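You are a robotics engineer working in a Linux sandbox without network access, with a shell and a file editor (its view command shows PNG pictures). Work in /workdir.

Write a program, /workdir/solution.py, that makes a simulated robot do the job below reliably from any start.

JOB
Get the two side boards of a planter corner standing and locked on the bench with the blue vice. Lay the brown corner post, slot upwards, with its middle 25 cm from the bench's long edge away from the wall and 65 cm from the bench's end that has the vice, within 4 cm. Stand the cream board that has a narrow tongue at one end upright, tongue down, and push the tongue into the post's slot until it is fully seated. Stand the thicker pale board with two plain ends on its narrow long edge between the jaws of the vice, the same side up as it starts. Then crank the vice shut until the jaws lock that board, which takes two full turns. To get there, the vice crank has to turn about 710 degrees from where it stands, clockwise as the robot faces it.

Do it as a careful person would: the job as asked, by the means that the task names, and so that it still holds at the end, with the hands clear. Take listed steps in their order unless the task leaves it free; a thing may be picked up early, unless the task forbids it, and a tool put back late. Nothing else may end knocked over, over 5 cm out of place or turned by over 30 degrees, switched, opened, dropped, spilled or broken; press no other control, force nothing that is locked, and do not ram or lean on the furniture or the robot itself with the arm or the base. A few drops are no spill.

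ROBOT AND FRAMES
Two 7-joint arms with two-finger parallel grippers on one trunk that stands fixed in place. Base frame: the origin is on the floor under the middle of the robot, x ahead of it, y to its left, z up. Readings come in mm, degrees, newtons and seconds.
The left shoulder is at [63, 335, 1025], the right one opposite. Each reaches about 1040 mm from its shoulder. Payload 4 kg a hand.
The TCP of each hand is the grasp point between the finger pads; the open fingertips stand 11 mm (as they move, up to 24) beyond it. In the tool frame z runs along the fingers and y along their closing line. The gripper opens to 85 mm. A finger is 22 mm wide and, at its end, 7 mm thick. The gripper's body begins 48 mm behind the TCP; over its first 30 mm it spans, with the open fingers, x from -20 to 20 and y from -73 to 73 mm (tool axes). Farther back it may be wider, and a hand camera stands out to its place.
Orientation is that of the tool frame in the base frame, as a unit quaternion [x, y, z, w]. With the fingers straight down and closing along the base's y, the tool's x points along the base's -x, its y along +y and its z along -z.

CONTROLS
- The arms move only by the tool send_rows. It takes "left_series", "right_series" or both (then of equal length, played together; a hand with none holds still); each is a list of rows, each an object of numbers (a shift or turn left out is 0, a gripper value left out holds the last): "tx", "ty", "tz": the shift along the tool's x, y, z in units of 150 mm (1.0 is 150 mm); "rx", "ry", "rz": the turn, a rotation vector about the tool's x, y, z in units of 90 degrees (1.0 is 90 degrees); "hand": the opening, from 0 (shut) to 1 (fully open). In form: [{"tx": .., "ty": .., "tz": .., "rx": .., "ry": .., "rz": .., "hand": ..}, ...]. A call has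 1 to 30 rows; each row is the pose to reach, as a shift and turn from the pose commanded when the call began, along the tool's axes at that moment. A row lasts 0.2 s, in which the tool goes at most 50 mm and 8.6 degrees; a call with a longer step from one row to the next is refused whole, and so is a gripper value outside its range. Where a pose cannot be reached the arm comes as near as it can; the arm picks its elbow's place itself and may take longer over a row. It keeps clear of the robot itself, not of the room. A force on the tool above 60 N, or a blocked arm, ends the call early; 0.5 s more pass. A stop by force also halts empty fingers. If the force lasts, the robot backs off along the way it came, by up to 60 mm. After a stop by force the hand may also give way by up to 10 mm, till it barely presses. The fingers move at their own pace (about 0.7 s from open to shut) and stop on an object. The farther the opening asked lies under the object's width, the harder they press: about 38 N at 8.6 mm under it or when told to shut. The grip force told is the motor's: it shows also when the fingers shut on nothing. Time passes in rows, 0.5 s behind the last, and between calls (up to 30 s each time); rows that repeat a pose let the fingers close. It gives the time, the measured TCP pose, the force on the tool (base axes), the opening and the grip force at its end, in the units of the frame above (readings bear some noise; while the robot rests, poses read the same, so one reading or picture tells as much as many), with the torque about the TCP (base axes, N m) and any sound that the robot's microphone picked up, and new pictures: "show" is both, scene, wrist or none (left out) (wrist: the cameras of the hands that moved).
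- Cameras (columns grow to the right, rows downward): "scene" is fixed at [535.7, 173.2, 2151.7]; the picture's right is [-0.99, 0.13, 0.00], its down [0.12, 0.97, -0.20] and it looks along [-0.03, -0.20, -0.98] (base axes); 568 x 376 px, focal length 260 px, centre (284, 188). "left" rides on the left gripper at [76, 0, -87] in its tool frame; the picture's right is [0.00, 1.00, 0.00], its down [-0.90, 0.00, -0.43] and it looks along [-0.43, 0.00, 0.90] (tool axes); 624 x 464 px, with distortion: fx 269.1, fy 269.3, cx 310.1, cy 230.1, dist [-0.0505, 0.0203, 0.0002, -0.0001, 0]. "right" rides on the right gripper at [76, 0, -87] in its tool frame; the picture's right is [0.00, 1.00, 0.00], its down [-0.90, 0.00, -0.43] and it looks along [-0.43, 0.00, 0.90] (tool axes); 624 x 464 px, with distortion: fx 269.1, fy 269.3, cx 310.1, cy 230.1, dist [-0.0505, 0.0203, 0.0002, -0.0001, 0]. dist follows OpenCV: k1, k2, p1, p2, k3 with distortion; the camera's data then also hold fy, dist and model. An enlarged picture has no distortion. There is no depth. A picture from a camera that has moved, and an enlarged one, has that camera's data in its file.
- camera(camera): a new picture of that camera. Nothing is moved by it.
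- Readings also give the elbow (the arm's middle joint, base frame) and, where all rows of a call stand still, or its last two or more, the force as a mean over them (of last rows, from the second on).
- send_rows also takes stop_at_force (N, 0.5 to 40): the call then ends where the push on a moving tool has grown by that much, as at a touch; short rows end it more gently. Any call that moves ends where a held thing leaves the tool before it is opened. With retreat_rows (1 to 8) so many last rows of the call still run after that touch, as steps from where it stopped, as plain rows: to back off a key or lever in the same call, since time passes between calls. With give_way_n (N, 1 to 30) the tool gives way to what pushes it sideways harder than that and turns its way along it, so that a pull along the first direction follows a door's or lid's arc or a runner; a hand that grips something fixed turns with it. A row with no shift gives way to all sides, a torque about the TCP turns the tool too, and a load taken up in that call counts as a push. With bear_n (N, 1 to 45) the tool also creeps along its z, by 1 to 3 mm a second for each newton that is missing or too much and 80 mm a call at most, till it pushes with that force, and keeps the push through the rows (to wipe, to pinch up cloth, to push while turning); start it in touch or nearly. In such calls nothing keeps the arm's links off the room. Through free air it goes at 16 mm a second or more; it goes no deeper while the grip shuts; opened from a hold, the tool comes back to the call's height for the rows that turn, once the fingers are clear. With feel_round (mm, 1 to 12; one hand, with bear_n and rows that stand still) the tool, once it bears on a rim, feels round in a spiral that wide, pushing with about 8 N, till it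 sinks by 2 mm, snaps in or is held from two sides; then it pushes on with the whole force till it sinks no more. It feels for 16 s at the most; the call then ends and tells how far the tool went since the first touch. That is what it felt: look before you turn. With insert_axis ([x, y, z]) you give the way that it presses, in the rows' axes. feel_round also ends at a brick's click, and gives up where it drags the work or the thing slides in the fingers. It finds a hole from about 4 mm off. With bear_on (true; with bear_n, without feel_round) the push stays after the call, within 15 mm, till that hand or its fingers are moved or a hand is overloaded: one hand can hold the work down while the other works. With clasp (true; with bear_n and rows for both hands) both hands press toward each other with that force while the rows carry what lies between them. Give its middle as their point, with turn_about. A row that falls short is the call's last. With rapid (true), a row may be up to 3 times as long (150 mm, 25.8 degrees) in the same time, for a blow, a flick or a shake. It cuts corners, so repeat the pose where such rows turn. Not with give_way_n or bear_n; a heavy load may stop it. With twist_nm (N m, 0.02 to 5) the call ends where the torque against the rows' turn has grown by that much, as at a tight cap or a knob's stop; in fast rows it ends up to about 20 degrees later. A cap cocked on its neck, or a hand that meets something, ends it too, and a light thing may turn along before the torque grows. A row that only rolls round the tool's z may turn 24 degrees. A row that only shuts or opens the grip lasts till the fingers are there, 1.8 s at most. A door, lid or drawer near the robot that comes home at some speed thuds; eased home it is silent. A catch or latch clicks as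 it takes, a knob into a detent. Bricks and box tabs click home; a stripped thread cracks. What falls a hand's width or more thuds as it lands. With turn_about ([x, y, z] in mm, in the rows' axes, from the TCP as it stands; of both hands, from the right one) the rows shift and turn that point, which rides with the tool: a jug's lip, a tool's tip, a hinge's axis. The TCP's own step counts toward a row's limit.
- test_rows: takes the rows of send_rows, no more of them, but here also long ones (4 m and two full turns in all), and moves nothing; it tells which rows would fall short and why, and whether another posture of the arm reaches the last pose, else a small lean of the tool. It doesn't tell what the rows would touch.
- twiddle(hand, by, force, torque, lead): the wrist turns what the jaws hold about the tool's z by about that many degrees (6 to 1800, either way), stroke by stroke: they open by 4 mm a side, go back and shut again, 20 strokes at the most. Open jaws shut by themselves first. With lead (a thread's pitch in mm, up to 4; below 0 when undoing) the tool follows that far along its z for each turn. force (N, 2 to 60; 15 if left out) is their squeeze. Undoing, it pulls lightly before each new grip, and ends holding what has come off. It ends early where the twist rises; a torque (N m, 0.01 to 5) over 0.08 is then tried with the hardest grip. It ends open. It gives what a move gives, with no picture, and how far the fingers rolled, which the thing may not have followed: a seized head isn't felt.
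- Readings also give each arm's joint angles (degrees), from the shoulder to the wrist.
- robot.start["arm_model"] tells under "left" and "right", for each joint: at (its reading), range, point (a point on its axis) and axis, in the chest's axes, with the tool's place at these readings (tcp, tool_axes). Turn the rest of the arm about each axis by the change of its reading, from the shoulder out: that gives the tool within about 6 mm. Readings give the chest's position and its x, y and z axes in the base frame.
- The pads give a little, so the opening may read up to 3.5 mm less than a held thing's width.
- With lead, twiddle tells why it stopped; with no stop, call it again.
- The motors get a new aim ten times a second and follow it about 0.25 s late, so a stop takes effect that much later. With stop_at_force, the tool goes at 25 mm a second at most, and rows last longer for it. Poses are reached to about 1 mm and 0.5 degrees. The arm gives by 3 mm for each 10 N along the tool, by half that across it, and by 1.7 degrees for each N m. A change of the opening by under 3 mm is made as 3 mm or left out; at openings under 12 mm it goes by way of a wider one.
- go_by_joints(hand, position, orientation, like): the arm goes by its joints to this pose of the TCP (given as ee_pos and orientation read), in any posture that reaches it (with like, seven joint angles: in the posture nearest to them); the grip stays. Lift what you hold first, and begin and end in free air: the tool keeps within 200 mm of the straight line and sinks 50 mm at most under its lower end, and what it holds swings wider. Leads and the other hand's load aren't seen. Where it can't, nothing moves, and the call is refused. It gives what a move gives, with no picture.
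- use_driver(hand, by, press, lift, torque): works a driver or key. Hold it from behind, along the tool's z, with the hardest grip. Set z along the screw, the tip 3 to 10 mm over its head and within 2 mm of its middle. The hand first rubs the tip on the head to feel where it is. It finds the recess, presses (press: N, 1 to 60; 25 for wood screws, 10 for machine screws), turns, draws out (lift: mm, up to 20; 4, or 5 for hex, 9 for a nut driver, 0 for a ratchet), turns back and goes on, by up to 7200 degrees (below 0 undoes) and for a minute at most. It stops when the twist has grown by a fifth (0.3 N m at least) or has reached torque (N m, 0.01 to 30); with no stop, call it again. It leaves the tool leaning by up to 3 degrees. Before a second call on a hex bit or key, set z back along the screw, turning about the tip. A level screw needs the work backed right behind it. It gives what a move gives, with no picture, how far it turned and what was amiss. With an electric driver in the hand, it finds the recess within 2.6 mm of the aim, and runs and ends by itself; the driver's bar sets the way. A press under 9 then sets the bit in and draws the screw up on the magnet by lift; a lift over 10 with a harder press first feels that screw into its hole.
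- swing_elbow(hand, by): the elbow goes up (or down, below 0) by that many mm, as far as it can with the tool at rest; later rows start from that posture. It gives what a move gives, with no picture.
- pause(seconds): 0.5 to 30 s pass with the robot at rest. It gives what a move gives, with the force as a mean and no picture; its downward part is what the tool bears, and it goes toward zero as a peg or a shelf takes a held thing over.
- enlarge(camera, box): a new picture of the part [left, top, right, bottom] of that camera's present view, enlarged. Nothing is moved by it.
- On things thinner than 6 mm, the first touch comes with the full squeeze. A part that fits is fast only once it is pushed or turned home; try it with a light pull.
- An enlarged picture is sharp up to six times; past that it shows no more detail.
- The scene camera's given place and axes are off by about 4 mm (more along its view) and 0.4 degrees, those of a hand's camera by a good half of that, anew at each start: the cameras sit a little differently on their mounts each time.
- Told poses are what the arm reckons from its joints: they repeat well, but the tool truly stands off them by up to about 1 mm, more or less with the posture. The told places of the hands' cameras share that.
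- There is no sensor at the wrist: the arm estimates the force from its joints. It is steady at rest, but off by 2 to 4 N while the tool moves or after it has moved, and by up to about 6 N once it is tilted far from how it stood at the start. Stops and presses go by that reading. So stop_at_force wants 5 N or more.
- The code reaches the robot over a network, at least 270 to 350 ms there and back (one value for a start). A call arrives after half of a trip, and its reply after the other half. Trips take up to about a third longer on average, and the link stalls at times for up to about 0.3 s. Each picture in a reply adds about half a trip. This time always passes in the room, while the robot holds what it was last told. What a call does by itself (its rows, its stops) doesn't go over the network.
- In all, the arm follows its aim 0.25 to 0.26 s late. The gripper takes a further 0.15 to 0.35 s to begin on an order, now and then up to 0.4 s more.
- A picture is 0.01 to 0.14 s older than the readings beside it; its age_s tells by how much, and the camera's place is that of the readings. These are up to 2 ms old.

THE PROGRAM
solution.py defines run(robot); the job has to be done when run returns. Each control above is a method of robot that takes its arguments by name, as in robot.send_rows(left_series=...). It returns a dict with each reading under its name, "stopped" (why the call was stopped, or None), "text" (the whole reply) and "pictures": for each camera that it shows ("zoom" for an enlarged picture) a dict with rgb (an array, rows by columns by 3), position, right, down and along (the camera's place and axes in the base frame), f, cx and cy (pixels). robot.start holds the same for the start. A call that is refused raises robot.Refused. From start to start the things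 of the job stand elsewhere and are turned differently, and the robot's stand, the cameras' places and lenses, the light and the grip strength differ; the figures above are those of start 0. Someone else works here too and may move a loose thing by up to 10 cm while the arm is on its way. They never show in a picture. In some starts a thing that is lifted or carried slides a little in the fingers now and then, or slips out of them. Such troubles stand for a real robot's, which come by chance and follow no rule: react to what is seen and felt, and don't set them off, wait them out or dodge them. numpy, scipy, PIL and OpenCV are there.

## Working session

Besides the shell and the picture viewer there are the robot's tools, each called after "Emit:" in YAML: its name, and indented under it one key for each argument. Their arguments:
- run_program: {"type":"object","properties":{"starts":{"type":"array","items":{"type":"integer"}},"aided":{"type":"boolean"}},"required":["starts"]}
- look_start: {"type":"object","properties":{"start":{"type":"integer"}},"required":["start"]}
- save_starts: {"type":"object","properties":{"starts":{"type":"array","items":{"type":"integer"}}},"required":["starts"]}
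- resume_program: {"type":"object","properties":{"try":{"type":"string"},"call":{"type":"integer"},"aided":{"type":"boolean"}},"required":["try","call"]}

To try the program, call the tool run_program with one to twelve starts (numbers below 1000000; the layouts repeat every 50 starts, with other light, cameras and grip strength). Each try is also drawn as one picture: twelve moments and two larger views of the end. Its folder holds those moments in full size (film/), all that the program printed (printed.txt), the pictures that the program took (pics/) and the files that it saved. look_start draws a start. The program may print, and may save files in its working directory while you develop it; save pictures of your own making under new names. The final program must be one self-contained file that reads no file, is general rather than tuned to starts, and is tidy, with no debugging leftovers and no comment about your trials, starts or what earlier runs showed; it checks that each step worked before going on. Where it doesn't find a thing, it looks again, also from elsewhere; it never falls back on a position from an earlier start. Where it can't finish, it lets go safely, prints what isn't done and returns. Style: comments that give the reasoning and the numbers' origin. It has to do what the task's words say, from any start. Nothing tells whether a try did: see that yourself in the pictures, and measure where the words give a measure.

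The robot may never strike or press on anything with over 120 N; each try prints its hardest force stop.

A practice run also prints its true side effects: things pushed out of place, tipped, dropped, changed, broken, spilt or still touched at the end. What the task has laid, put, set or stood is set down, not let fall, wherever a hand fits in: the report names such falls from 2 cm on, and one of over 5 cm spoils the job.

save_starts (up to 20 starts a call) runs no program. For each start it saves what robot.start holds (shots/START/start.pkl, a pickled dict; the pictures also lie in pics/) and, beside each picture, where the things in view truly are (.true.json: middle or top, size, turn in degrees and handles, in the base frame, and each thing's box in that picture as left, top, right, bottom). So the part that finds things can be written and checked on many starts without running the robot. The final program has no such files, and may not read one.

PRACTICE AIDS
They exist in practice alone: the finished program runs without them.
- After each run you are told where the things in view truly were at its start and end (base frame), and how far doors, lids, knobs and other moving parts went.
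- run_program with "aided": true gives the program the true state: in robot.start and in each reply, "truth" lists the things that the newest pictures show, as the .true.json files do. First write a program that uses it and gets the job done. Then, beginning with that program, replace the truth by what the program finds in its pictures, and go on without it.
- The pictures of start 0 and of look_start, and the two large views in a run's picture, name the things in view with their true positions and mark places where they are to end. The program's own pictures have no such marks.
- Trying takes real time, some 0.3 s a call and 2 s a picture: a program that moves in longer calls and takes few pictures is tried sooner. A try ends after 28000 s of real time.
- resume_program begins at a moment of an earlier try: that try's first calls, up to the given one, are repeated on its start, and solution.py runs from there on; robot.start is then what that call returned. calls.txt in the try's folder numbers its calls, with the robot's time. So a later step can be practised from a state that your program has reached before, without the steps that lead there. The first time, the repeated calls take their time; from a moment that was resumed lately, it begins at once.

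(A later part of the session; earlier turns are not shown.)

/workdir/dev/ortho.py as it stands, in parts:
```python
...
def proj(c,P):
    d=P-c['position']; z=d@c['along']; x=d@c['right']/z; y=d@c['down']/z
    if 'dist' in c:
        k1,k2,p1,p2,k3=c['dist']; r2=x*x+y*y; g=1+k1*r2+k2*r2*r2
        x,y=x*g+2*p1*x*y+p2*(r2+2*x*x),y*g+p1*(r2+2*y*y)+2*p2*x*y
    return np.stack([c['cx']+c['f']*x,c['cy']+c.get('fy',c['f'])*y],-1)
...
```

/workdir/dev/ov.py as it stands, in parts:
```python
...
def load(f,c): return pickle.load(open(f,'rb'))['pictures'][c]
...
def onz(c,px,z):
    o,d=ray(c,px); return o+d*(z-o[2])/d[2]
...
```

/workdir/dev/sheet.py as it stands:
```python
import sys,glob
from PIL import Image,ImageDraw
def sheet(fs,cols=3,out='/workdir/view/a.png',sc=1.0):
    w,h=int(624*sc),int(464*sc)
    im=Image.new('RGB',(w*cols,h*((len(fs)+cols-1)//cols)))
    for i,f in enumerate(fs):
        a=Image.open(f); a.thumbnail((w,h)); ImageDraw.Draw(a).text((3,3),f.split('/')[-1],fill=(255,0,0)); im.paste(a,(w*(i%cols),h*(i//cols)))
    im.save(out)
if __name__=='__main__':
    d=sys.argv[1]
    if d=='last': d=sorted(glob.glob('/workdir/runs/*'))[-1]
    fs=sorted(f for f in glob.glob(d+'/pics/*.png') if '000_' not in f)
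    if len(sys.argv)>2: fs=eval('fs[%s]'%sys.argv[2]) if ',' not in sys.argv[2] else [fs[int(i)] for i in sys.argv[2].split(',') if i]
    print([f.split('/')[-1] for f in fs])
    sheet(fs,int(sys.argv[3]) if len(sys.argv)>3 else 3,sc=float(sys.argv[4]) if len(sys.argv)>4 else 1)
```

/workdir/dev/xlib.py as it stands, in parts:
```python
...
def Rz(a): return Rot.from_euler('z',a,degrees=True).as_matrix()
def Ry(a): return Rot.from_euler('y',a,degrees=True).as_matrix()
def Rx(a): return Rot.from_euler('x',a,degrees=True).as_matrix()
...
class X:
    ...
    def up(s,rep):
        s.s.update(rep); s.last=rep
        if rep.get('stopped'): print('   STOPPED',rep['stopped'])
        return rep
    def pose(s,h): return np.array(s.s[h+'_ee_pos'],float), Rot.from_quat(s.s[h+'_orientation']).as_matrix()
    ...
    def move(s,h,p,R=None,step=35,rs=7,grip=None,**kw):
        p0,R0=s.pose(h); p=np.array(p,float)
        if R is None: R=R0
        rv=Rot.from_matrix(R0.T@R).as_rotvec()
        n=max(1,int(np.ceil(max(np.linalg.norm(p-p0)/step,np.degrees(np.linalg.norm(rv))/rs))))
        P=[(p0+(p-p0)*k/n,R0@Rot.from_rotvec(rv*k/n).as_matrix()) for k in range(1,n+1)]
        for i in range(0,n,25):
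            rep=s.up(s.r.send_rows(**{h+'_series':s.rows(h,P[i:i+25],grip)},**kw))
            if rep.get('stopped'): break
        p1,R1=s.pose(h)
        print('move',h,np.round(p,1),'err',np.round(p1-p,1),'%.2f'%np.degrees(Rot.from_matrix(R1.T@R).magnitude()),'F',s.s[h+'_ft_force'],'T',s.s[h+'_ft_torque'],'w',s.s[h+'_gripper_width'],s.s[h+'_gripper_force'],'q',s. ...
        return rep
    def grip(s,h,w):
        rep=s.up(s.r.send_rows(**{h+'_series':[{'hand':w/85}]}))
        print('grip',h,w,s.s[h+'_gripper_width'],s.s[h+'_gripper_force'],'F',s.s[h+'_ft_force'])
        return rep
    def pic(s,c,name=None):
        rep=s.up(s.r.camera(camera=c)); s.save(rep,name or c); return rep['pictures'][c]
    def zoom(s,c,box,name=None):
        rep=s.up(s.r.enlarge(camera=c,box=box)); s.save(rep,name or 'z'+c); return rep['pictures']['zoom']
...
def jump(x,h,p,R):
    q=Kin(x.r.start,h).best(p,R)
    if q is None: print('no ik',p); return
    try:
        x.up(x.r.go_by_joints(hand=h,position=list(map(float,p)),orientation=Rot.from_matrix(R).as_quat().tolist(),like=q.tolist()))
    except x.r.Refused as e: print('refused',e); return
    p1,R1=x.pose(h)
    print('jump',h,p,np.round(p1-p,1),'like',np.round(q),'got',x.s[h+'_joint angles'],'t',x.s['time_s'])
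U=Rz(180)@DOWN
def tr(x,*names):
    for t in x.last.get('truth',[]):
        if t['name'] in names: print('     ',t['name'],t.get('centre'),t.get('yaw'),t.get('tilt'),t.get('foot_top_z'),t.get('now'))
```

View /workdir/view/a.png

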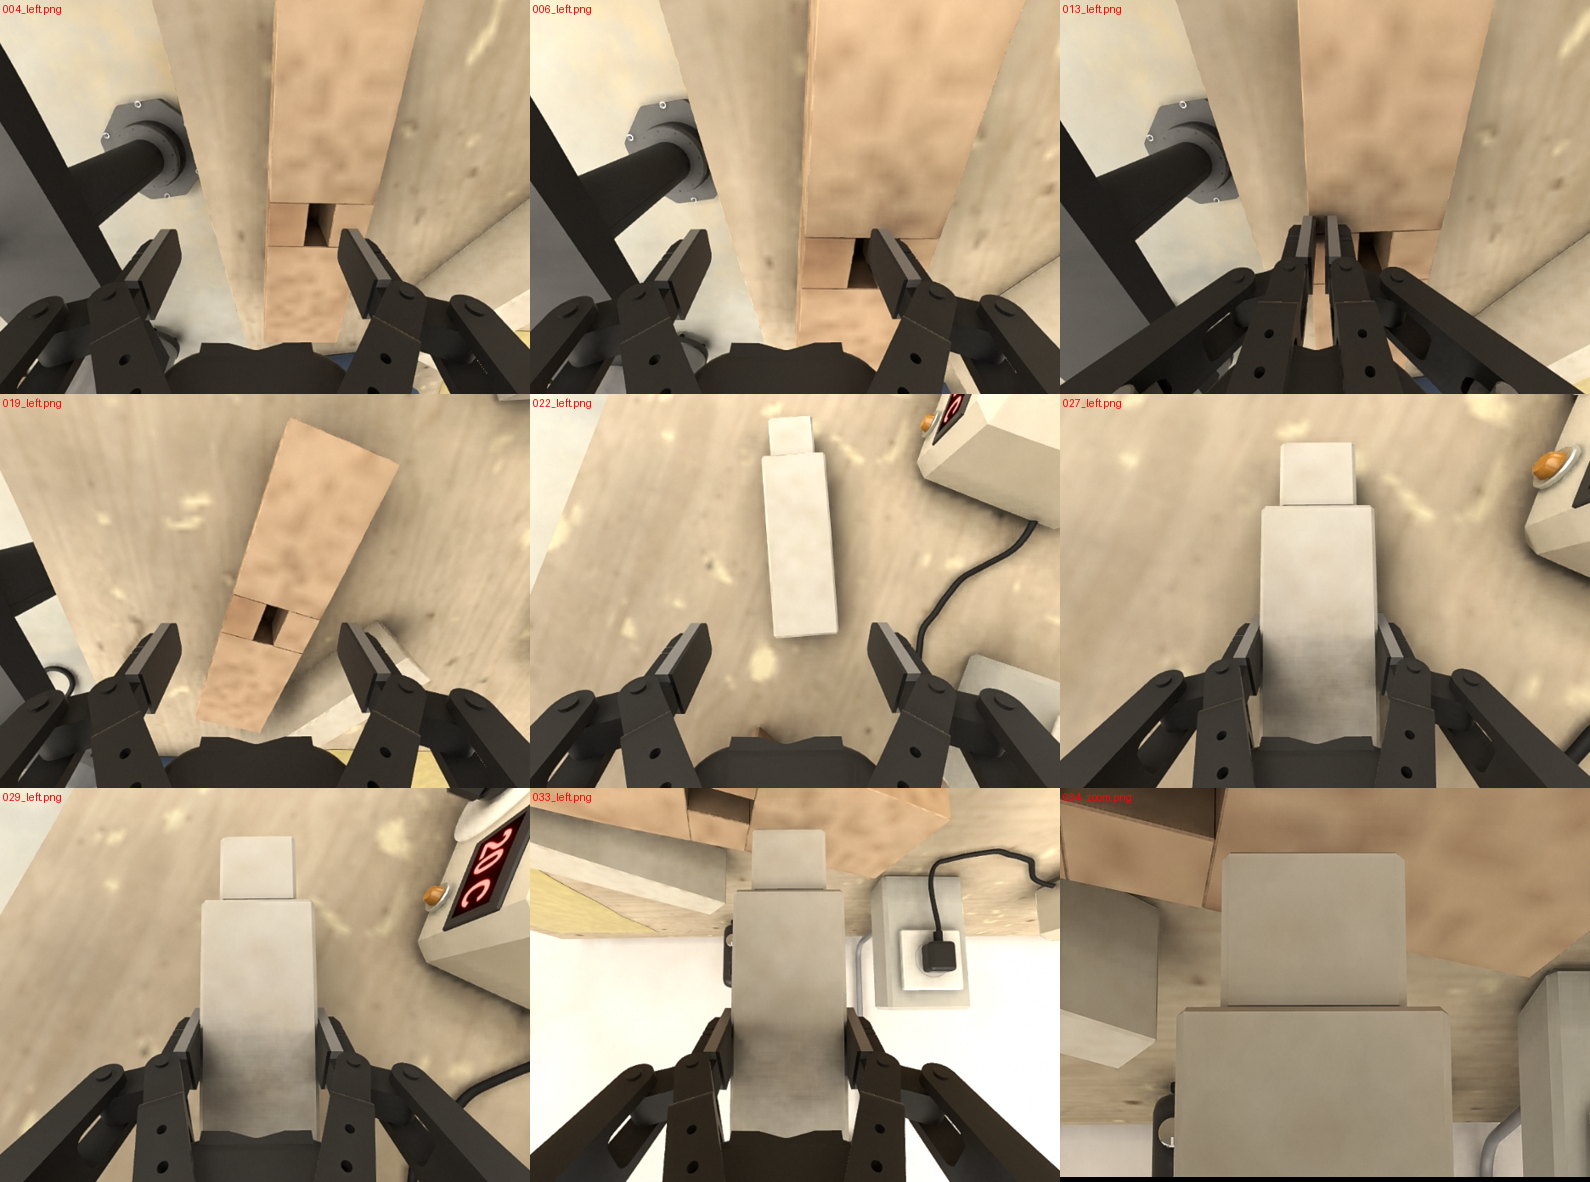

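```bash
cd /workdir; python3 - <<'E'
s=open('dev/xlib.py').read()
s=s.replace("""print('move',h,np.round(p,1),'err',np.round(p1-p,1),'%.2f'%np.degrees(Rot.from_matrix(R1.T@R).magnitude()),'F',s.s[h+'_ft_force'],'T',s.s[h+'_ft_torque'],'w',s.s[h+'_gripper_width'],s.s[h+'_gripper_force'],'q',s.s[h+'_joint angles'],'t',s.s['time_s'])""",
"""print('mv',np.round(p).astype(int),'e',np.round(p1-p,1),'%.1f'%np.degrees(Rot.from_matrix(R1.T@R).magnitude()),'F',s.s[h+'_ft_force'],'w',s.s[h+'_gripper_width'],s.s[h+'_gripper_force'],*(['q',np.round(s.s[h+'_joint angles']).astype(int)] if s.q else []))""")
s=s.replace("s.n=0;","s.n=0; s.q=False;").replace("print('   STOPPED',rep['stopped'])","print('   STOPPED',rep['stopped'][:150])")
s+='''
def get(x,name):
    t=[t for t in x.last['truth'] if t['name']==name][0]; return np.array(t['centre']),t['yaw']
'''
open('dev/xlib.py','w').write(s)
E
cat > dev/e3.py <<'E'
def run(robot):
    x=X(robot); h='left'
    R=Rz(82)@U
    jump(x,h,[518,122,1100],R)
    x.move(h,[518,122,980],R); x.pic(h)
    p,a=get(x,'mortised post'); R=Rz(a+180)@U
    x.move(h,[*p[:2],935],R); x.pic(h)
    x.move(h,[*p[:2],885],R,stop_at_force=10)
    x.grip(h,0)
    x.move(h,[*p[:2],905],R,step=10); tr(x,'mortised post')
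    x.up(robot.pause(seconds=1)); print(x.s[h+'_ft_force']); x.pic(h)
    R=Rz(90)@U
    x.move(h,[690,165,905],R,step=20)
    x.move(h,[690,165,875],R,step=5,stop_at_force=8); tr(x,'mortised post')
    x.grip(h,85)
    x.move(h,[690,165,1000],R); x.pic(h); tr(x,'mortised post')
    pp,pa=get(x,'mortised post')
    x.move(h,[650,400,1000],R); x.pic(h)
    p,a=get(x,'tenoned rail')
    th=35; G=U@Ry(th); O=Rz(a); R=O@G
    p=p+O@[-10,0,11]
    x.move(h,p-R[:,2]*50,R)
    x.move(h,p,R,stop_at_force=10)
    x.grip(h,0); x.pic(h)
    x.move(h,p+[0,0,40],R); tr(x,'tenoned rail')
    x.move(h,[620,400,1060],R)
    O2=Rz(pa+90)@np.array([[0,0,-1],[0,-1,0],[-1,0,0]],float).T; R2=O2@G
    x.q=True
    x.move(h,[pp[0]-11,pp[1],915+109+10],R2); x.pic(h); x.zoom(h,[190,20,430,200]); tr(x,'tenoned rail','mortised post')
E
cat dev/xlib.py dev/e3.py > solution.py
```

```text
(no output)
```

Emit:
run_program:
  starts: [0]
  aided: true

```text
start 0: the program ran to its end; ended at 51 s after 26 calls; force stops 1, the hardest at 60 N; side effects: work rail is still touched; picture: runs/007_start0/film.png
truly, at the start (base frame, mm): mortised post middle [518.0, 122.0, 882.0], turned -98.0 degrees; joinery bench top top [830.0, 500.0, 850.0], turned -90.0 degrees; tenoned rail middle [686.0, 471.0, 865.0], turned 115.0 degrees; mortise top [518.0, 122.0, 875.0], turned -98.0 degrees; door rail middle [768.0, -23.0, 885.0], turned -133.0 degrees; vice jaws top [586.0, -280.0, 900.0], turned -90.0 degrees; vice crank middle [399.0, -280.0, 974.0], turned to 0.0 degrees (shut 0.0, open 1800.0); vice jaw middle [536.0, -280.0, 930.0], slid to 0.0 (shut 0.0, open 50.0)
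truly, at the end (base frame, mm): mortised post middle [733.0, 155.0, 882.0], turned -94.0 degrees; joinery bench top top [830.0, 500.0, 850.0], turned -90.0 degrees; tenoned rail middle [733.0, 154.0, 1019.0], turned 175.0 degrees; mortise top [733.0, 155.0, 875.0], turned -94.0 degrees; door rail middle [768.0, -24.0, 885.0], turned -133.0 degrees; vice jaws top [586.0, -280.0, 900.0], turned -90.0 degrees; vice crank middle [399.0, -280.0, 974.0], turned to 0.0 degrees (shut 0.0, open 1800.0); wax warmer plug middle [878.0, 360.0, 980.0], turned -90.0 degrees; wax warmer cord middle [861.0, 429.0, 870.0]; radio volume knob middle [1045.0, 87.0, 906.0], turned to 0.0 degrees (shut 0.0, open 270.0); vice jaw middle [536.0, -280.0, 930.0], slid to 0.0 (shut 0.0, open 50.0); radio middle [1092.0, 144.0, 946.0], turned -85.0 degrees
truly, parts that move: vice crank turns from 0 (shut) to 1800 (open) degrees: 0 at the start, 0 to 0 on the way, 0 at the end; vice jaw slides from 0 (shut) to 50 (open) mm: 0 at the start, 0 to 0 on the way, 0 at the end; radio volume knob turns from 0 (shut) to 270 (open) degrees: 0 at the start, 0 to 0 on the way, 0 at the end; wax warmer switch turns from 0 (shut) to 90 (open) degrees: 0 at the start, 0 to 0 on the way, 0 at the end; disc drawer slides from 0 (shut) to 359 (open) mm: 0 at the start, 0 to 0 on the way, 0 at the end
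jump left [518, 122, 1100] [-0.1  0.1 -0.2] like [  18.   27.  -11.   61.    5.   92. -110.] got [19.2, 27.2, -9.2, 61.4, 4.1, 91.8, -109.1] t 13.7
mv [518 122 980] e [ 0.6 -0.1  0.9] 0.3 F [0.5, 0.1, 0.8] w 85.3 0.1
mv [576  97 935] e [-0.4 -0.3 -1.1] 0.3 F [-0.4, 0.4, 1.4] w 85.3 0.1
   STOPPED stopped in row 2 (left hand): the force on the tool changed by as much as was asked; the commanded pose now lies on the row's line, as far along as th
mv [576  97 885] e [ 3.4 -1.  38.5] 1.5 F [-0.9, 0.3, 1.2] w 85.5 0.3
   STOPPED stopped in row 1 (left hand): the force on the tool passed its limit at 60 N (the readings are from after the stop); the commanded pose is now the mea
grip left 0 29.9 38.0 F [0.0, 0.8, 1.0]
mv [576  97 905] e [ 4.5 -2.2 18.3] 1.0 F [-0.3, 0.2, 25.8] w 29.6 37.3
      mortised post [605.0, 88.0, 882.0] -99.0 0 [850.0, 915.0] None
[-0.4, 0.3, 26.0]
mv [690 165 905] e [-5.1 -5.4 -0.2] 0.8 F [-10.9, -5.3, 25.1] w 29.6 37.8
   STOPPED stopped in row 3 (left hand): the force on the tool changed by as much as was asked; the commanded pose now lies on the row's line, as far along as th
mv [690 165 875] e [-1.7 -2.9 23.2] 0.8 F [-0.8, 0.9, -0.4] w 29.6 37.5
      mortised post [713.0, 154.0, 882.0] -91.0 0 [850.0, 915.0] None
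grip left 85 85.3 0.1 F [-1.6, 1.0, 0.2]
mv [ 690  165 1000] e [ 0.1  0.1 -0.6] 0.1 F [-0.7, -0.2, -0.7] w 85.3 0.0
      mortised post [733.0, 155.0, 882.0] -94.0 0 [850.0, 915.0] None
mv [ 650  400 1000] e [-0.3 -0.6  0. ] 0.2 F [0.2, -0.6, 0.1] w 85.3 0.0
mv [702 436 917] e [ 0.3 -0.   0.8] 0.2 F [-1.3, -0.7, 0.8] w 85.3 0.0
mv [690 462 876] e [ 0.7  0.2 -0.5] 0.1 F [-2.7, 0.1, 0.0] w 85.3 0.0
grip left 0 55.9 37.5 F [-2.6, 0.1, 0.8]
mv [690 462 916] e [ 0.2 -0.1 -0.7] 0.2 F [-0.3, -0.1, -2.8] w 55.9 37.6
      tenoned rail [686.0, 471.0, 905.0] 115.0 0 [889.0, 920.0] None
mv [ 620  400 1060] e [-0.7  0.2  0.3] 0.2 F [-0.9, -0.8, -1.8] w 55.9 37.6
mv [ 722  155 1034] e [ 0.4  0.5 -0.4] 0.2 F [1.4, 1.4, -1.4] w 55.9 37.5 q [  43   28   32  102  -21    0 -177]
      mortised post [733.0, 155.0, 882.0] -94.0 0 [850.0, 915.0] None
      tenoned rail [733.0, 154.0, 1019.0] 176.0 89 [920.0, 1118.0] None
```

```bash
cd /workdir; python3 dev/sheet.py last 1,2,-2,-1 2 0.85; tail -1 $(ls -d runs/* | tail -1)/calls.txt
```

```text
['006_left.png', '013_left.png', '032_left.png', '033_zoom.png']
26 51.2 s enlarge
```

View /workdir/view/a.png

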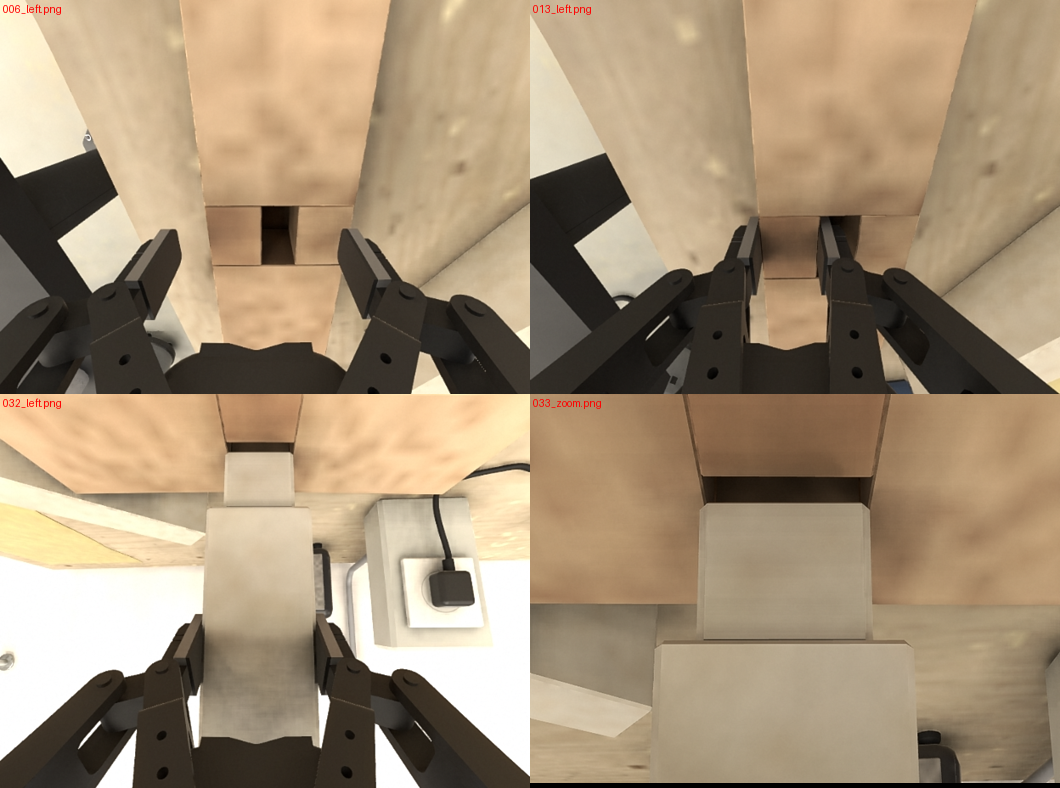

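```bash
cd /workdir; cat > dev/m2.py <<'E'
from ov import *
for run,fs in [('007',['x01_left','x02_left']),('006',['x01_left','x02_left'])]:
  for f in fs:
    d=pickle.load(open(f'/workdir/runs/{run}_start0/{f}.pkl','rb')); c=d['pictures']['left']
    g=c['rgb'].astype(float).sum(-1); m=(g<200).astype(np.uint8); m[:150]=0; m[330:]=0; m[:,:225]=0
    n,l,st,ce=cv2.connectedComponentsWithStats(cv2.erode(m,np.ones((3,3))))
    print(run,f,d['time_s'],c['age_s'],[(t['centre'],t['yaw']) for t in d['truth'] if t['name']=='mortised post'],[(st[i,4],np.round(onz(c,ce[i],915),1)) for i in range(1,n) if st[i,4]>100])
E
cd dev; python3 m2.py; cat ../runs/007_start0/calls.txt | head -8
```

```text
007 x01_left 15.3 0.033 [([576.0, 97.0, 882.0], -99.0)] [(np.int32(2469), array([579.7,  75.1, 915. ])), (np.int32(282), array([614.8,  47. , 915. ]))]
007 x02_left 17.2 0.019 [([585.0, 92.0, 882.0], -99.0)] [(np.int32(2381), array([582.7,  96.7, 915. ])), (np.int32(1391), array([625.2,  71. , 915. ])), (np.int32(275), array([644.1,  66.2, 915. ]))]
006 x01_left 15.3 0.04 [([561.0, 90.0, 882.0], -100.0)] [(np.int32(1059), array([557.1,  93.4, 915. ])), (np.int32(1388), array([587.3,  53.2, 915. ])), (np.int32(282), array([614.5,  47. , 915. ]))]
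006 x02_left 17.0 0.039 [([561.0, 90.0, 882.0], -100.0)] [(np.int32(2403), array([563. ,  95.5, 915. ])), (np.int32(280), array([587.6,  90.8, 915. ]))]
1 13.7 s go_by_joints
2 15.3 s send_rows
3 15.6 s camera
4 17.2 s send_rows
5 17.5 s camera
6 19.7 s send_rows
7 21.5 s send_rows
8 23.1 s send_rows
```

```bash
cd /workdir; cat > dev/e4.py <<'E'
def run(robot):
    x=X(robot); h='left'
    print(list(robot.start.keys())[-6:])
    p,R=x.pose(h)
    for k in range(12):
        p0,_=x.pose(h)
        t=R.T@np.array([0,0,-5.])/150
        x.up(robot.send_rows(left_series=[dict(tx=t[0]*j/2,ty=t[1]*j/2,tz=t[2]*j/2) for j in (1,2,2,2)]))
        print(k,np.round(x.pose(h)[0]-p,1),x.s[h+'_ft_force'],x.s[h+'_ft_torque'],[v for k,v in x.last.items() if 'sound' in k or 'hear' in k])
        if x.s[h+'_ft_force'][2]>30: break
    x.pic(h); x.zoom(h,[190,20,430,200]); tr(x,'tenoned rail','mortised post')
    x.grip(h,85)
    p,R=x.pose(h)
    x.move(h,p-R[:,2]*80,R); x.pic(h); tr(x,'tenoned rail','mortised post')
E
cat dev/xlib.py dev/e4.py > solution.py
```

```text
(no output)
```

Emit:
resume_program:
  try: "007_start0"
  call: 26
  aided: true

```text
start 0: the program ran to its end; ended at 76 s after 17 calls; force stops 1, the hardest at 60 N; side effects: none; picture: runs/008_start0/film.png
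truly, at the start (base frame, mm): mortised post middle [518.0, 122.0, 882.0], turned -98.0 degrees; joinery bench top top [830.0, 500.0, 850.0], turned -90.0 degrees; tenoned rail middle [686.0, 471.0, 865.0], turned 115.0 degrees; mortise top [518.0, 122.0, 875.0], turned -98.0 degrees; door rail middle [768.0, -23.0, 885.0], turned -133.0 degrees; vice jaws top [586.0, -280.0, 900.0], turned -90.0 degrees; vice crank middle [399.0, -280.0, 974.0], turned to 0.0 degrees (shut 0.0, open 1800.0); vice jaw middle [536.0, -280.0, 930.0], slid to 0.0 (shut 0.0, open 50.0)
truly, at the end (base frame, mm): mortised post middle [733.0, 155.0, 882.0], turned -94.0 degrees; joinery bench top top [830.0, 500.0, 850.0], turned -90.0 degrees; tenoned rail middle [733.0, 155.0, 976.0], turned 101.0 degrees; mortise top [733.0, 155.0, 875.0], turned -94.0 degrees; door rail middle [769.0, -24.0, 885.0], turned -133.0 degrees; vice jaws top [586.0, -280.0, 900.0], turned -90.0 degrees; vice crank middle [399.0, -280.0, 974.0], turned to 0.0 degrees (shut 0.0, open 1800.0); wax warmer plug middle [878.0, 360.0, 980.0], turned -90.0 degrees; wax warmer cord middle [861.0, 429.0, 870.0]; vice jaw middle [536.0, -280.0, 930.0], slid to 0.0 (shut 0.0, open 50.0); radio volume knob middle [1045.0, 87.0, 906.0], turned to 0.0 degrees (shut 0.0, open 270.0); radio tuning knob middle [1049.0, 41.0, 906.0], turned to 0.0 degrees (shut 0.0, open 270.0); radio middle [1092.0, 144.0, 946.0], turned -85.0 degrees
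truly, parts that move: vice crank turns from 0 (shut) to 1800 (open) degrees: 0 at the start, 0 to 0 on the way, 0 at the end; vice jaw slides from 0 (shut) to 50 (open) mm: 0 at the start, 0 to 0 on the way, 0 at the end; radio volume knob turns from 0 (shut) to 270 (open) degrees: 0 at the start, 0 to 0 on the way, 0 at the end; wax warmer switch turns from 0 (shut) to 90 (open) degrees: 0 at the start, 0 to 0 on the way, 0 at the end; disc drawer slides from 0 (shut) to 359 (open) mm: 0 at the start, 0 to 0 on the way, 0 at the end; radio tuning knob turns from 0 (shut) to 270 (open) degrees: 0 at the start, 0 to 0 on the way, 0 at the end
['chest axes', 'stops so far', '2.46 times; it has an f, cx and cy of its own', 'truth', 'pictures', 'arm_model']
0 [ 0.2 -0.4 -5.3] [1.2, 1.5, -2.8] [-0.13, -0.11, -0.05] []
1 [  0.4   0.1 -11.3] [1.0, 1.8, -3.2] [-0.04, -0.28, 0.11] []
2 [  0.7   0.  -15.4] [2.0, 1.2, -0.9] [-0.04, 0.04, 0.21] []
3 [  0.8   0.1 -19.7] [0.7, 1.2, 0.8] [-0.04, 0.15, 0.19] []
4 [  0.5  -0.1 -25.1] [1.4, 2.3, -0.7] [-0.04, -0.08, 0.09] []
5 [  0.4   0.  -30. ] [1.6, 0.9, -0.6] [0.04, 0.02, 0.18] []
6 [  0.2   0.3 -34.8] [1.0, 1.1, -1.3] [-0.13, -0.03, 0.04] []
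7 [  0.2   0.1 -40.3] [0.6, 2.3, -0.6] [-0.15, -0.06, -0.04] []
8 [  0.    0.4 -42.8] [0.0, 2.7, 3.4] [-0.22, 0.06, -0.02] []
9 [ -0.3   0.5 -43. ] [-2.8, 4.2, 8.8] [-0.23, 0.13, -0.04] []
10 [  0.    0.5 -43.1] [-4.4, 4.4, 14.3] [-0.16, 0.09, -0.08] []
11 [  0.3   0.4 -43.3] [-6.0, 4.7, 19.3] [-0.16, 0.01, -0.09] []
      mortised post [733.0, 155.0, 882.0] -94.0 0 [850.0, 915.0] None
      tenoned rail [734.0, 154.0, 976.0] 173.0 89 [877.0, 1075.0] None
grip left 85 85.3 0.0 F [0.5, 1.5, -0.1]
mv [ 656  161 1034] e [  1.2  -0.7 -15.1] 1.5 F [1.0, 0.6, 0.2] w 85.3 0.1
      mortised post [733.0, 155.0, 882.0] -94.0 0 [850.0, 915.0] None
      tenoned rail [733.0, 155.0, 976.0] 101.0 90 [877.0, 1075.0] None
```

```bash
cd /workdir; cat > dev/e5.py <<'E'
def run(robot):
    x=X(robot)
    jump(x,'left',[450,330,1200],U)
    jump(x,'right',[480,-200,1100],Rz(-90)@U)
    x.move('left',[480,80,1080],Rz(-90)@U@Ry(90))
    x.pic('left'); x.grip('right',45); x.pic('left'); x.zoom('left',[212,100,412,250])
    x.move('right',[480,-200,1100],U); x.pic('left')
E
cat dev/xlib.py dev/e5.py > solution.py
```

```text
(no output)
```

Emit:
run_program:
  starts: [0]

```text
start 0: the program ran to its end; ended at 34 s after 9 calls; force stops 0; side effects: none; picture: runs/009_start0/film.png
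truly, at the start (base frame, mm): mortised post middle [518.0, 122.0, 882.0], turned -98.0 degrees; joinery bench top top [830.0, 500.0, 850.0], turned -90.0 degrees; tenoned rail middle [686.0, 471.0, 865.0], turned 115.0 degrees; mortise top [518.0, 122.0, 875.0], turned -98.0 degrees; door rail middle [768.0, -23.0, 885.0], turned -133.0 degrees; vice jaws top [586.0, -280.0, 900.0], turned -90.0 degrees; vice crank middle [399.0, -280.0, 974.0], turned to 0.0 degrees (shut 0.0, open 1800.0); vice jaw middle [536.0, -280.0, 930.0], slid to 0.0 (shut 0.0, open 50.0)
truly, at the end (base frame, mm): mortised post middle [518.0, 122.0, 882.0], turned -98.0 degrees; joinery bench top top [830.0, 500.0, 850.0], turned -90.0 degrees; tenoned rail middle [686.0, 471.0, 865.0], turned 115.0 degrees; mortise top [518.0, 122.0, 875.0], turned -98.0 degrees; door rail middle [768.0, -23.0, 885.0], turned -133.0 degrees; vice jaws top [586.0, -280.0, 900.0], turned -90.0 degrees; vice crank middle [399.0, -280.0, 974.0], turned to 0.0 degrees (shut 0.0, open 1800.0); vice jaw middle [536.0, -280.0, 930.0], slid to 0.0 (shut 0.0, open 50.0)
truly, parts that move: vice crank turns from 0 (shut) to 1800 (open) degrees: 0 at the start, 0 to 0 on the way, 0 at the end; vice jaw slides from 0 (shut) to 50 (open) mm: 0 at the start, 0 to 0 on the way, 0 at the end
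jump left [450, 330, 1200] [0.1 0.3 0.3] like [ -0.  12.  -0.  65.   0. 103.   0.] got [2.1, 11.6, 3.1, 65.0, -0.5, 103.6, 0.8] t 8.2
jump right [480, -200, 1100] [-0.1  0.3  0. ] like [  11.   18.   -9.   75.    3.   87. -110.] got [13.1, 17.7, -5.7, 75.4, 1.7, 87.1, -108.4] t 22.3
mv [ 480   80 1080] e [ 0.3 -0.7  0.4] 0.2 F [1.5, 2.4, -2.2] w 85.3 0.0
grip right 45 45.2 0.0 F [0.3, -1.0, -0.2]
mv [ 480 -200 1100] e [0.  0.  0.3] 0.4 F [-0.7, -1.1, -0.7] w 45.2 0.1
```

```bash
cd /workdir/dev; cat > m3.py <<'E'
from ov import *
import glob
from scipy.spatial.transform import Rotation as Rot
d0=sorted(glob.glob('/workdir/runs/*'))[-1]
out=[]
for f,ax in [('x01_left',1),('x02_left',1),('x04_left',0)]:
    d=pickle.load(open(f'{d0}/{f}.pkl','rb')); c=d['pictures']['left']; p=np.array(d['right_ee_pos']); R=Rot.from_quat(d['right_orientation']).as_matrix()
    A,Z=np.meshgrid(np.arange(-110,140,.5),np.arange(-260,40,.5))
    q=proj(c,p+A[...,None]*R[:,ax]+Z[...,None]*R[:,2]).astype(np.float32)-.5
    im=cv2.remap(c['rgb'],q[...,0],q[...,1],cv2.INTER_CUBIC); im=(255*(im/255.)**.6).astype(np.uint8)
    for a in range(-100,140,20):
        cv2.putText(im,str(a),(2*(a+110)-10,595),0,.35,(255,0,0))
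        for z in range(-240,40,20): cv2.circle(im,(2*(a+110),2*(z+260)),1,(255,0,0),-1); cv2.putText(im,str(z),(0,2*(z+260)),0,.35,(255,0,0))
    out.append(im)
cv2.imwrite('/workdir/view/a.png',np.hstack(out)[:,:,::-1])
E
python3 m3.py
```

```text
(no output)
```

View /workdir/view/a.png

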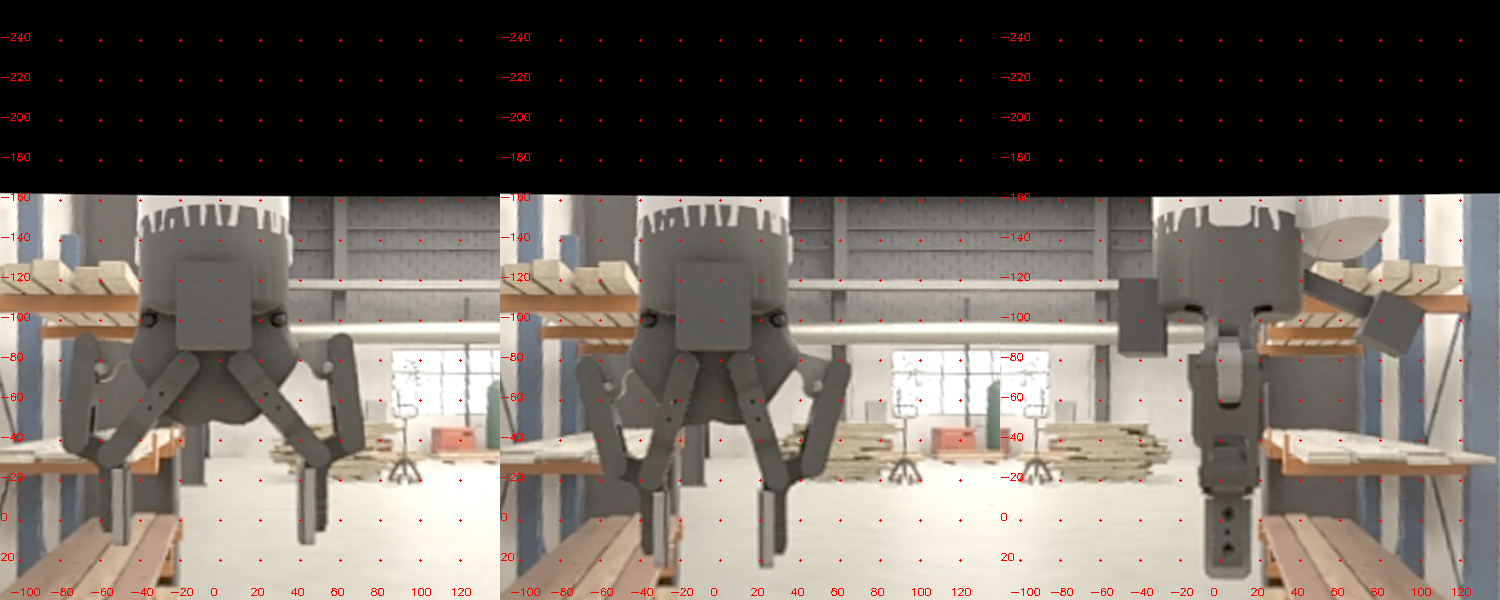

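```bash
cd /workdir; tail -1 runs/008_start0/calls.txt; cat > dev/e6.py <<'E'
def run(robot):
    x=X(robot); h='left'
    x.move(h,[560,250,1150]); jump(x,h,[350,450,1200],U)
    h='right'; R=Rz(47)@U@Ry(30)
    jump(x,h,[650,-130,1100],R); x.pic(h)
    p,a=get(x,'door rail'); R=Rz(a+180)@U@Ry(30); p[2]=916
    x.move(h,p-R[:,2]*60,R); x.pic(h)
    x.move(h,p,R,stop_at_force=10); x.grip(h,0)
    x.move(h,p+[0,0,130],R); x.pic(h); tr(x,'door rail')
    R=Rz(90)@U@Ry(30)
    x.move(h,[586,-280,1046],R); x.pic(h); tr(x,'door rail')
    x.move(h,[586,-280,990],R)
    x.move(h,[586,-280,955],R,step=3,stop_at_force=8); x.pic(h); tr(x,'door rail')
    x.grip(h,50); tr(x,'door rail')
    x.move(h,[586,-280,1100],R); x.grip(h,60); x.pic(h); tr(x,'door rail')
    x.q=True
    x.move(h,[360,-280,1100],U); x.pic(h)
    x.move(h,[360,-280,1012],U,stop_at_force=10); x.grip(h,0); x.pic(h)
E
cat dev/xlib.py dev/e6.py > solution.py
```

```text
43 76.1 s camera
```

Emit:
resume_program:
  try: "008_start0"
  call: 43
  aided: true

```text
start 0: the program ran to its end; ended at 128 s after 24 calls; force stops 0; side effects: vice crank is still touched; picture: runs/010_start0/film.png
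truly, at the start (base frame, mm): mortised post middle [518.0, 122.0, 882.0], turned -98.0 degrees; joinery bench top top [830.0, 500.0, 850.0], turned -90.0 degrees; tenoned rail middle [686.0, 471.0, 865.0], turned 115.0 degrees; mortise top [518.0, 122.0, 875.0], turned -98.0 degrees; door rail middle [768.0, -23.0, 885.0], turned -133.0 degrees; vice jaws top [586.0, -280.0, 900.0], turned -90.0 degrees; vice crank middle [399.0, -280.0, 974.0], turned to 0.0 degrees (shut 0.0, open 1800.0); vice jaw middle [536.0, -280.0, 930.0], slid to 0.0 (shut 0.0, open 50.0)
truly, at the end (base frame, mm): mortised post middle [735.0, 157.0, 882.0], turned -94.0 degrees; joinery bench top top [830.0, 500.0, 850.0], turned -90.0 degrees; tenoned rail middle [735.0, 156.0, 976.0], turned -2.0 degrees; mortise top [735.0, 157.0, 875.0], turned -94.0 degrees; door rail middle [587.0, -274.0, 935.0], turned -90.0 degrees; vice crank middle [399.0, -280.0, 974.0], turned to 0.0 degrees (shut 0.0, open 1800.0); vice jaw middle [536.0, -280.0, 930.0], slid to 0.0 (shut 0.0, open 50.0)
truly, parts that move: vice crank turns from 0 (shut) to 1800 (open) degrees: 0 at the start, 0 to 0.1 on the way, 0 at the end; vice jaw slides from 0 (shut) to 50 (open) mm: 0 at the start, 0 to 0 on the way, 0 at the end; radio volume knob turns from 0 (shut) to 270 (open) degrees: 0 at the start, 0 to 0 on the way, 0 at the end; radio tuning knob turns from 0 (shut) to 270 (open) degrees: 0 at the start, 0 to 0 on the way, 0 at the end
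mv [ 560  250 1150] e [-0.8 -0.6 -0.1] 0.1 F [0.2, 0.9, 0.3] w 85.3 0.0
jump left [350, 450, 1200] [0.5 0.  0.1] like [-17.   1.   6.  78.  -0. 102.  23.] got [5.1, 0.2, 28.3, 78.0, -0.2, 101.9, 23.4] t 87.7
jump right [650, -130, 1100] [-0.6 -0.1 -0.6] like [ -0.  27. -17.  71. -10.  58.  37.] got [0.1, 26.4, -16.6, 71.3, -10.3, 58.3, 37.1] t 94.4
mv [749 -46 968] e [1.  0.  0.7] 0.2 F [-1.2, -1.7, 0.2] w 85.3 0.0
   STOPPED stopped in row 2 (right hand): the force on the tool changed by as much as was asked; the commanded pose now lies on the row's line, as far along as t
mv [769 -24 916] e [-2.4 -4.4  9.7] 0.4 F [-3.0, -0.3, -0.2] w 85.3 0.0
grip right 0 44.7 37.8 F [-2.3, -1.3, 4.1]
mv [ 769  -24 1046] e [-0.6  1.  -4.8] 0.4 F [-0.4, 0.4, -4.1] w 44.7 37.9
      door rail [773.0, -19.0, 998.0] -133.0 0 [963.0, 1034.0] None
mv [ 586 -280 1046] e [ 0.8 -0.8  0.1] 0.1 F [-1.8, -0.5, -3.2] w 44.7 37.5
      door rail [587.0, -275.0, 997.0] -90.0 0 [961.0, 1032.0] None
mv [ 586 -280  990] e [ 0.3  0.5 -0.1] 0.2 F [-2.1, 0.2, -3.4] w 44.7 37.4
   STOPPED stopped in row 5 (right hand): the force on the tool changed by as much as was asked; the commanded pose now lies on the row's line, as far along as t
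mv [ 586 -280  955] e [ 0.7 -0.5 29.2] 0.2 F [-1.6, 0.2, -2.0] w 44.7 37.1
      door rail [587.0, -274.0, 935.0] -90.0 0 [900.0, 971.0] None
grip right 50 50.4 0.0 F [-1.5, 0.3, 0.5]
      door rail [587.0, -274.0, 935.0] -90.0 0 [900.0, 970.0] None
mv [ 586 -280 1100] e [-0.3  1.2  0.3] 0.5 F [-1.4, 0.0, -1.3] w 50.4 0.1
grip right 60 60.3 0.2 F [-0.6, 1.2, -0.8]
      door rail [587.0, -274.0, 935.0] -90.0 0 [900.0, 970.0] None
mv [ 360 -280 1100] e [-0.3  0.1  0. ] 0.2 F [-0.3, 0.3, -1.0] w 60.3 0.1 q [-15  -1 -24  97   0  83  -9]
mv [ 360 -280 1012] e [0.9 0.3 0.1] 0.0 F [-2.3, 1.2, -0.5] w 60.3 0.0 q [-14   3 -24 110   1  67 -11]
grip right 0 23.7 38.4 F [-1.8, -1.3, -0.1]
```

```bash
cd /workdir; python3 dev/sheet.py last -6: 3 0.7; tail -1 $(ls -d runs/* | tail -1)/calls.txt
```

```text
['070_right.png', '073_right.png', '076_right.png', '081_right.png', '083_right.png', '087_right.png']
67 128.0 s camera
```

View /workdir/view/a.png

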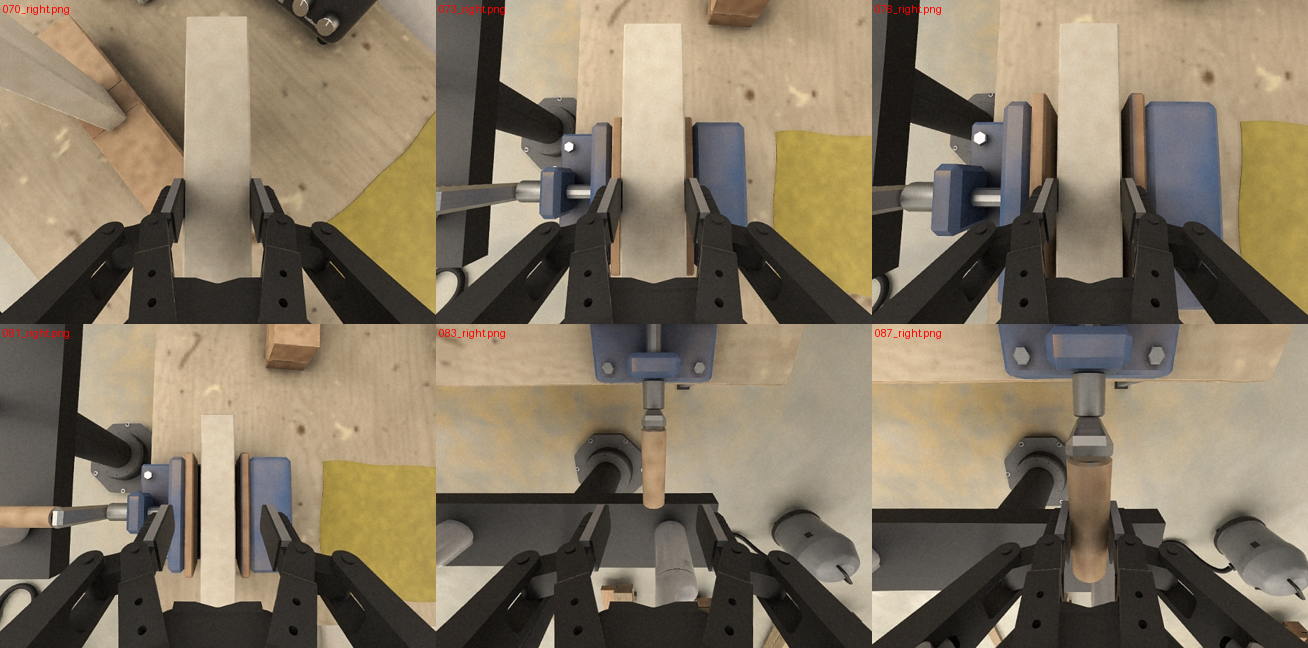

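```bash
cd /workdir; cat > dev/e7.py <<'E'
def run(robot):
    x=X(robot); h='right'
    x.grip(h,60); x.move(h,[360,-280,1150],U); x.move(h,[350,-560,1200],U)
    h='left'; R=Rx(-40)@U@Ry(30)
    def P(a): return np.array([360,-280-85*np.sin(np.radians(a)),925+85*np.cos(np.radians(a))])
    jump(x,h,P(0)-R[:,2]*100,R); x.grip(h,60)
    x.move(h,P(0),R,stop_at_force=10); x.grip(h,0); x.pic(h)
    p0=P(0); a0=0
    for a in [15,30,60,90,135,180,270,360,540,660,690,700,705,710,715,720,725,730,740]:
        n=max(1,int(np.ceil((a-a0)/10)))
        rows=[dict(zip(['tx','ty','tz'],map(float,R.T@(P(b)-P(a0))/150))) for b in np.linspace(a0,a,n+1)[1:]]
        x.up(robot.send_rows(left_series=rows+rows[-1:]*2,show='scene' if a in(90,180,540,710,740) else 'none')); a0=a
        p,R1=x.pose(h); d=p-[360,-280,925]; F=np.array(x.s[h+'_ft_force'])
        t=np.array([0,-np.cos(np.radians(a)),-np.sin(np.radians(a))])
        print(a,'%.1f r%.1f x%.1f'%(np.degrees(np.arctan2(-d[1],d[2]))%360,np.hypot(*d[1:]),d[0]),'Ft %.1f'%(F@t),F,'Tx',x.s[h+'_ft_torque'][0],x.s[h+'_gripper_width'],[t['now'] for t in x.last['truth'] if 'now' in t and 'vice' in t['name']],[k for k in x.last if k not in robot.start])
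        if x.last['stopped'] or F@t<-35: break
    x.pic(h)
E
cat dev/xlib.py dev/e7.py > solution.py
```

```text
(no output)
```

Emit:
resume_program:
  try: "010_start0"
  call: 67
  aided: true

```text
start 0: the program ran to its end; ended at 196 s after 27 calls; force stops 0; side effects: vice crank is still touched; picture: runs/011_start0/film.png
truly, at the start (base frame, mm): mortised post middle [518.0, 122.0, 882.0], turned -98.0 degrees; joinery bench top top [830.0, 500.0, 850.0], turned -90.0 degrees; tenoned rail middle [686.0, 471.0, 865.0], turned 115.0 degrees; mortise top [518.0, 122.0, 875.0], turned -98.0 degrees; door rail middle [768.0, -23.0, 885.0], turned -133.0 degrees; vice jaws top [586.0, -280.0, 900.0], turned -90.0 degrees; vice crank middle [399.0, -280.0, 974.0], turned to 0.0 degrees (shut 0.0, open 1800.0); vice jaw middle [536.0, -280.0, 930.0], slid to 0.0 (shut 0.0, open 50.0)
truly, at the end (base frame, mm): mortised post middle [735.0, 159.0, 882.0], turned -94.0 degrees; joinery bench top top [830.0, 500.0, 850.0], turned -90.0 degrees; tenoned rail middle [735.0, 158.0, 976.0], turned 19.0 degrees; door rail middle [596.0, -275.0, 935.0], turned -90.0 degrees; vice crank middle [399.0, -276.0, 974.0], turned to 715.5 degrees (shut 0.0, open 1800.0); vice jaw middle [556.0, -280.0, 930.0], slid to 19.9 (shut 0.0, open 50.0)
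truly, parts that move: vice crank turns from 0 (shut) to 1800 (open) degrees: 0 at the start, 0 to 715.5 on the way, 715.5 at the end; vice jaw slides from 0 (shut) to 50 (open) mm: 0 at the start, 0 to 19.9 on the way, 19.9 at the end; radio volume knob turns from 0 (shut) to 270 (open) degrees: 0 at the start, 0 to 0 on the way, 0 at the end; radio tuning knob turns from 0 (shut) to 270 (open) degrees: 0 at the start, 0 to 0 on the way, 0 at the end
t joints allow a turn about the tool's z of"]
90 85.8 r88.9 x-0.8 Ft -2.6 [ 1.8 -1.8  2.6] Tx 0.01 23.1 [80.2, 2.2] ['left_mean force', 'right_mean force', "left joints allow a turn about the tool's z of"]
135 130.8 r90.6 x-1.3 Ft -7.6 [  4.8 -11.3  -0.6] Tx 0.08 23.1 [130.3, 3.6] ['left_mean force', 'right_mean force', "left joints allow a turn about the tool's z of"]
180 175.5 r83.1 x-1.3 Ft -7.9 [ 1.3 -7.9 -1.5] Tx 0.25 23.1 [175.8, 4.9] ['left_mean force', 'right_mean force', "left joints allow a turn about the tool's z of"]
270 267.9 r90.3 x-1.6 Ft -3.9 [-3.6  9.8 -3.9] Tx 0.24 23.7 [259.9, 7.2] ['left_mean force', 'right_mean force', "left joints allow a turn about the tool's z of"]
360 357.5 r87.4 x-0.1 Ft -9.6 [-2.6  9.6 -1.5] Tx 0.1 23.7 [359.5, 10.0] ['left_mean force', 'right_mean force', "left joints allow a turn about the tool's z of"]
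540 174.7 r81.9 x-0.5 Ft -5.7 [ 1.6 -5.7 -3.1] Tx 0.17 23.1 [534.5, 14.8] ['left_mean force', 'right_mean force', "left joints allow a turn about the tool's z of"]
660 295.1 r99.1 x-0.1 Ft -14.9 [-4.2 24.4 -3.1] Tx 0.42 23.7 [648.8, 18.0] ['left_mean force', 'right_mean force', "left joints allow a turn about the tool's z of"]
690 331.7 r95.1 x0.4 Ft -4.6 [-1.1  7.5  3.8] Tx 0.13 23.7 [693.1, 19.3] ['left_mean force', 'right_mean force', "left joints allow a turn about the tool's z of"]
700 339.0 r93.3 x0.5 Ft -7.7 [-1.3  8.7  1.5] Tx 0.39 23.9 [701.0, 19.5] ['left_mean force', 'right_mean force', "left joints allow a turn about the tool's z of"]
705 343.3 r92.3 x0.6 Ft -10.3 [-1.7 10.4 -0.9] Tx 0.18 23.7 [705.6, 19.6] ['left_mean force', 'right_mean force', "left joints allow a turn about the tool's z of"]
710 347.0 r91.2 x0.5 Ft -11.6 [-2.  11.5 -1.4] Tx 0.17 23.7 [709.5, 19.7] ['left_mean force', 'right_mean force', "left joints allow a turn about the tool's z of"]
715 349.8 r90.7 x0.4 Ft -18.2 [-3.8 18.2 -1.1] Tx 0.18 23.7 [712.4, 19.8] ['left_mean force', 'right_mean force', "left joints allow a turn about the tool's z of"]
720 351.6 r90.4 x0.6 Ft -28.4 [-7.4 28.4  1.1] Tx 0.21 23.1 [714.1, 19.8] ['left_mean force', 'right_mean force', "left joints allow a turn about the tool's z of"]
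725 352.3 r90.1 x0.4 Ft -33.4 [-8.4 33.1  5. ] Tx 0.08 23.7 [714.7, 19.9] ['left_mean force', 'right_mean force', "left joints allow a turn about the tool's z of"]
730 354.0 r87.6 x1.7 Ft -35.5 [-8.1 34.8  6.9] Tx 0.03 23.7 [715.5, 19.9] ['left_mean force', 'right_mean force', "left joints allow a turn about the tool's z of"]
```

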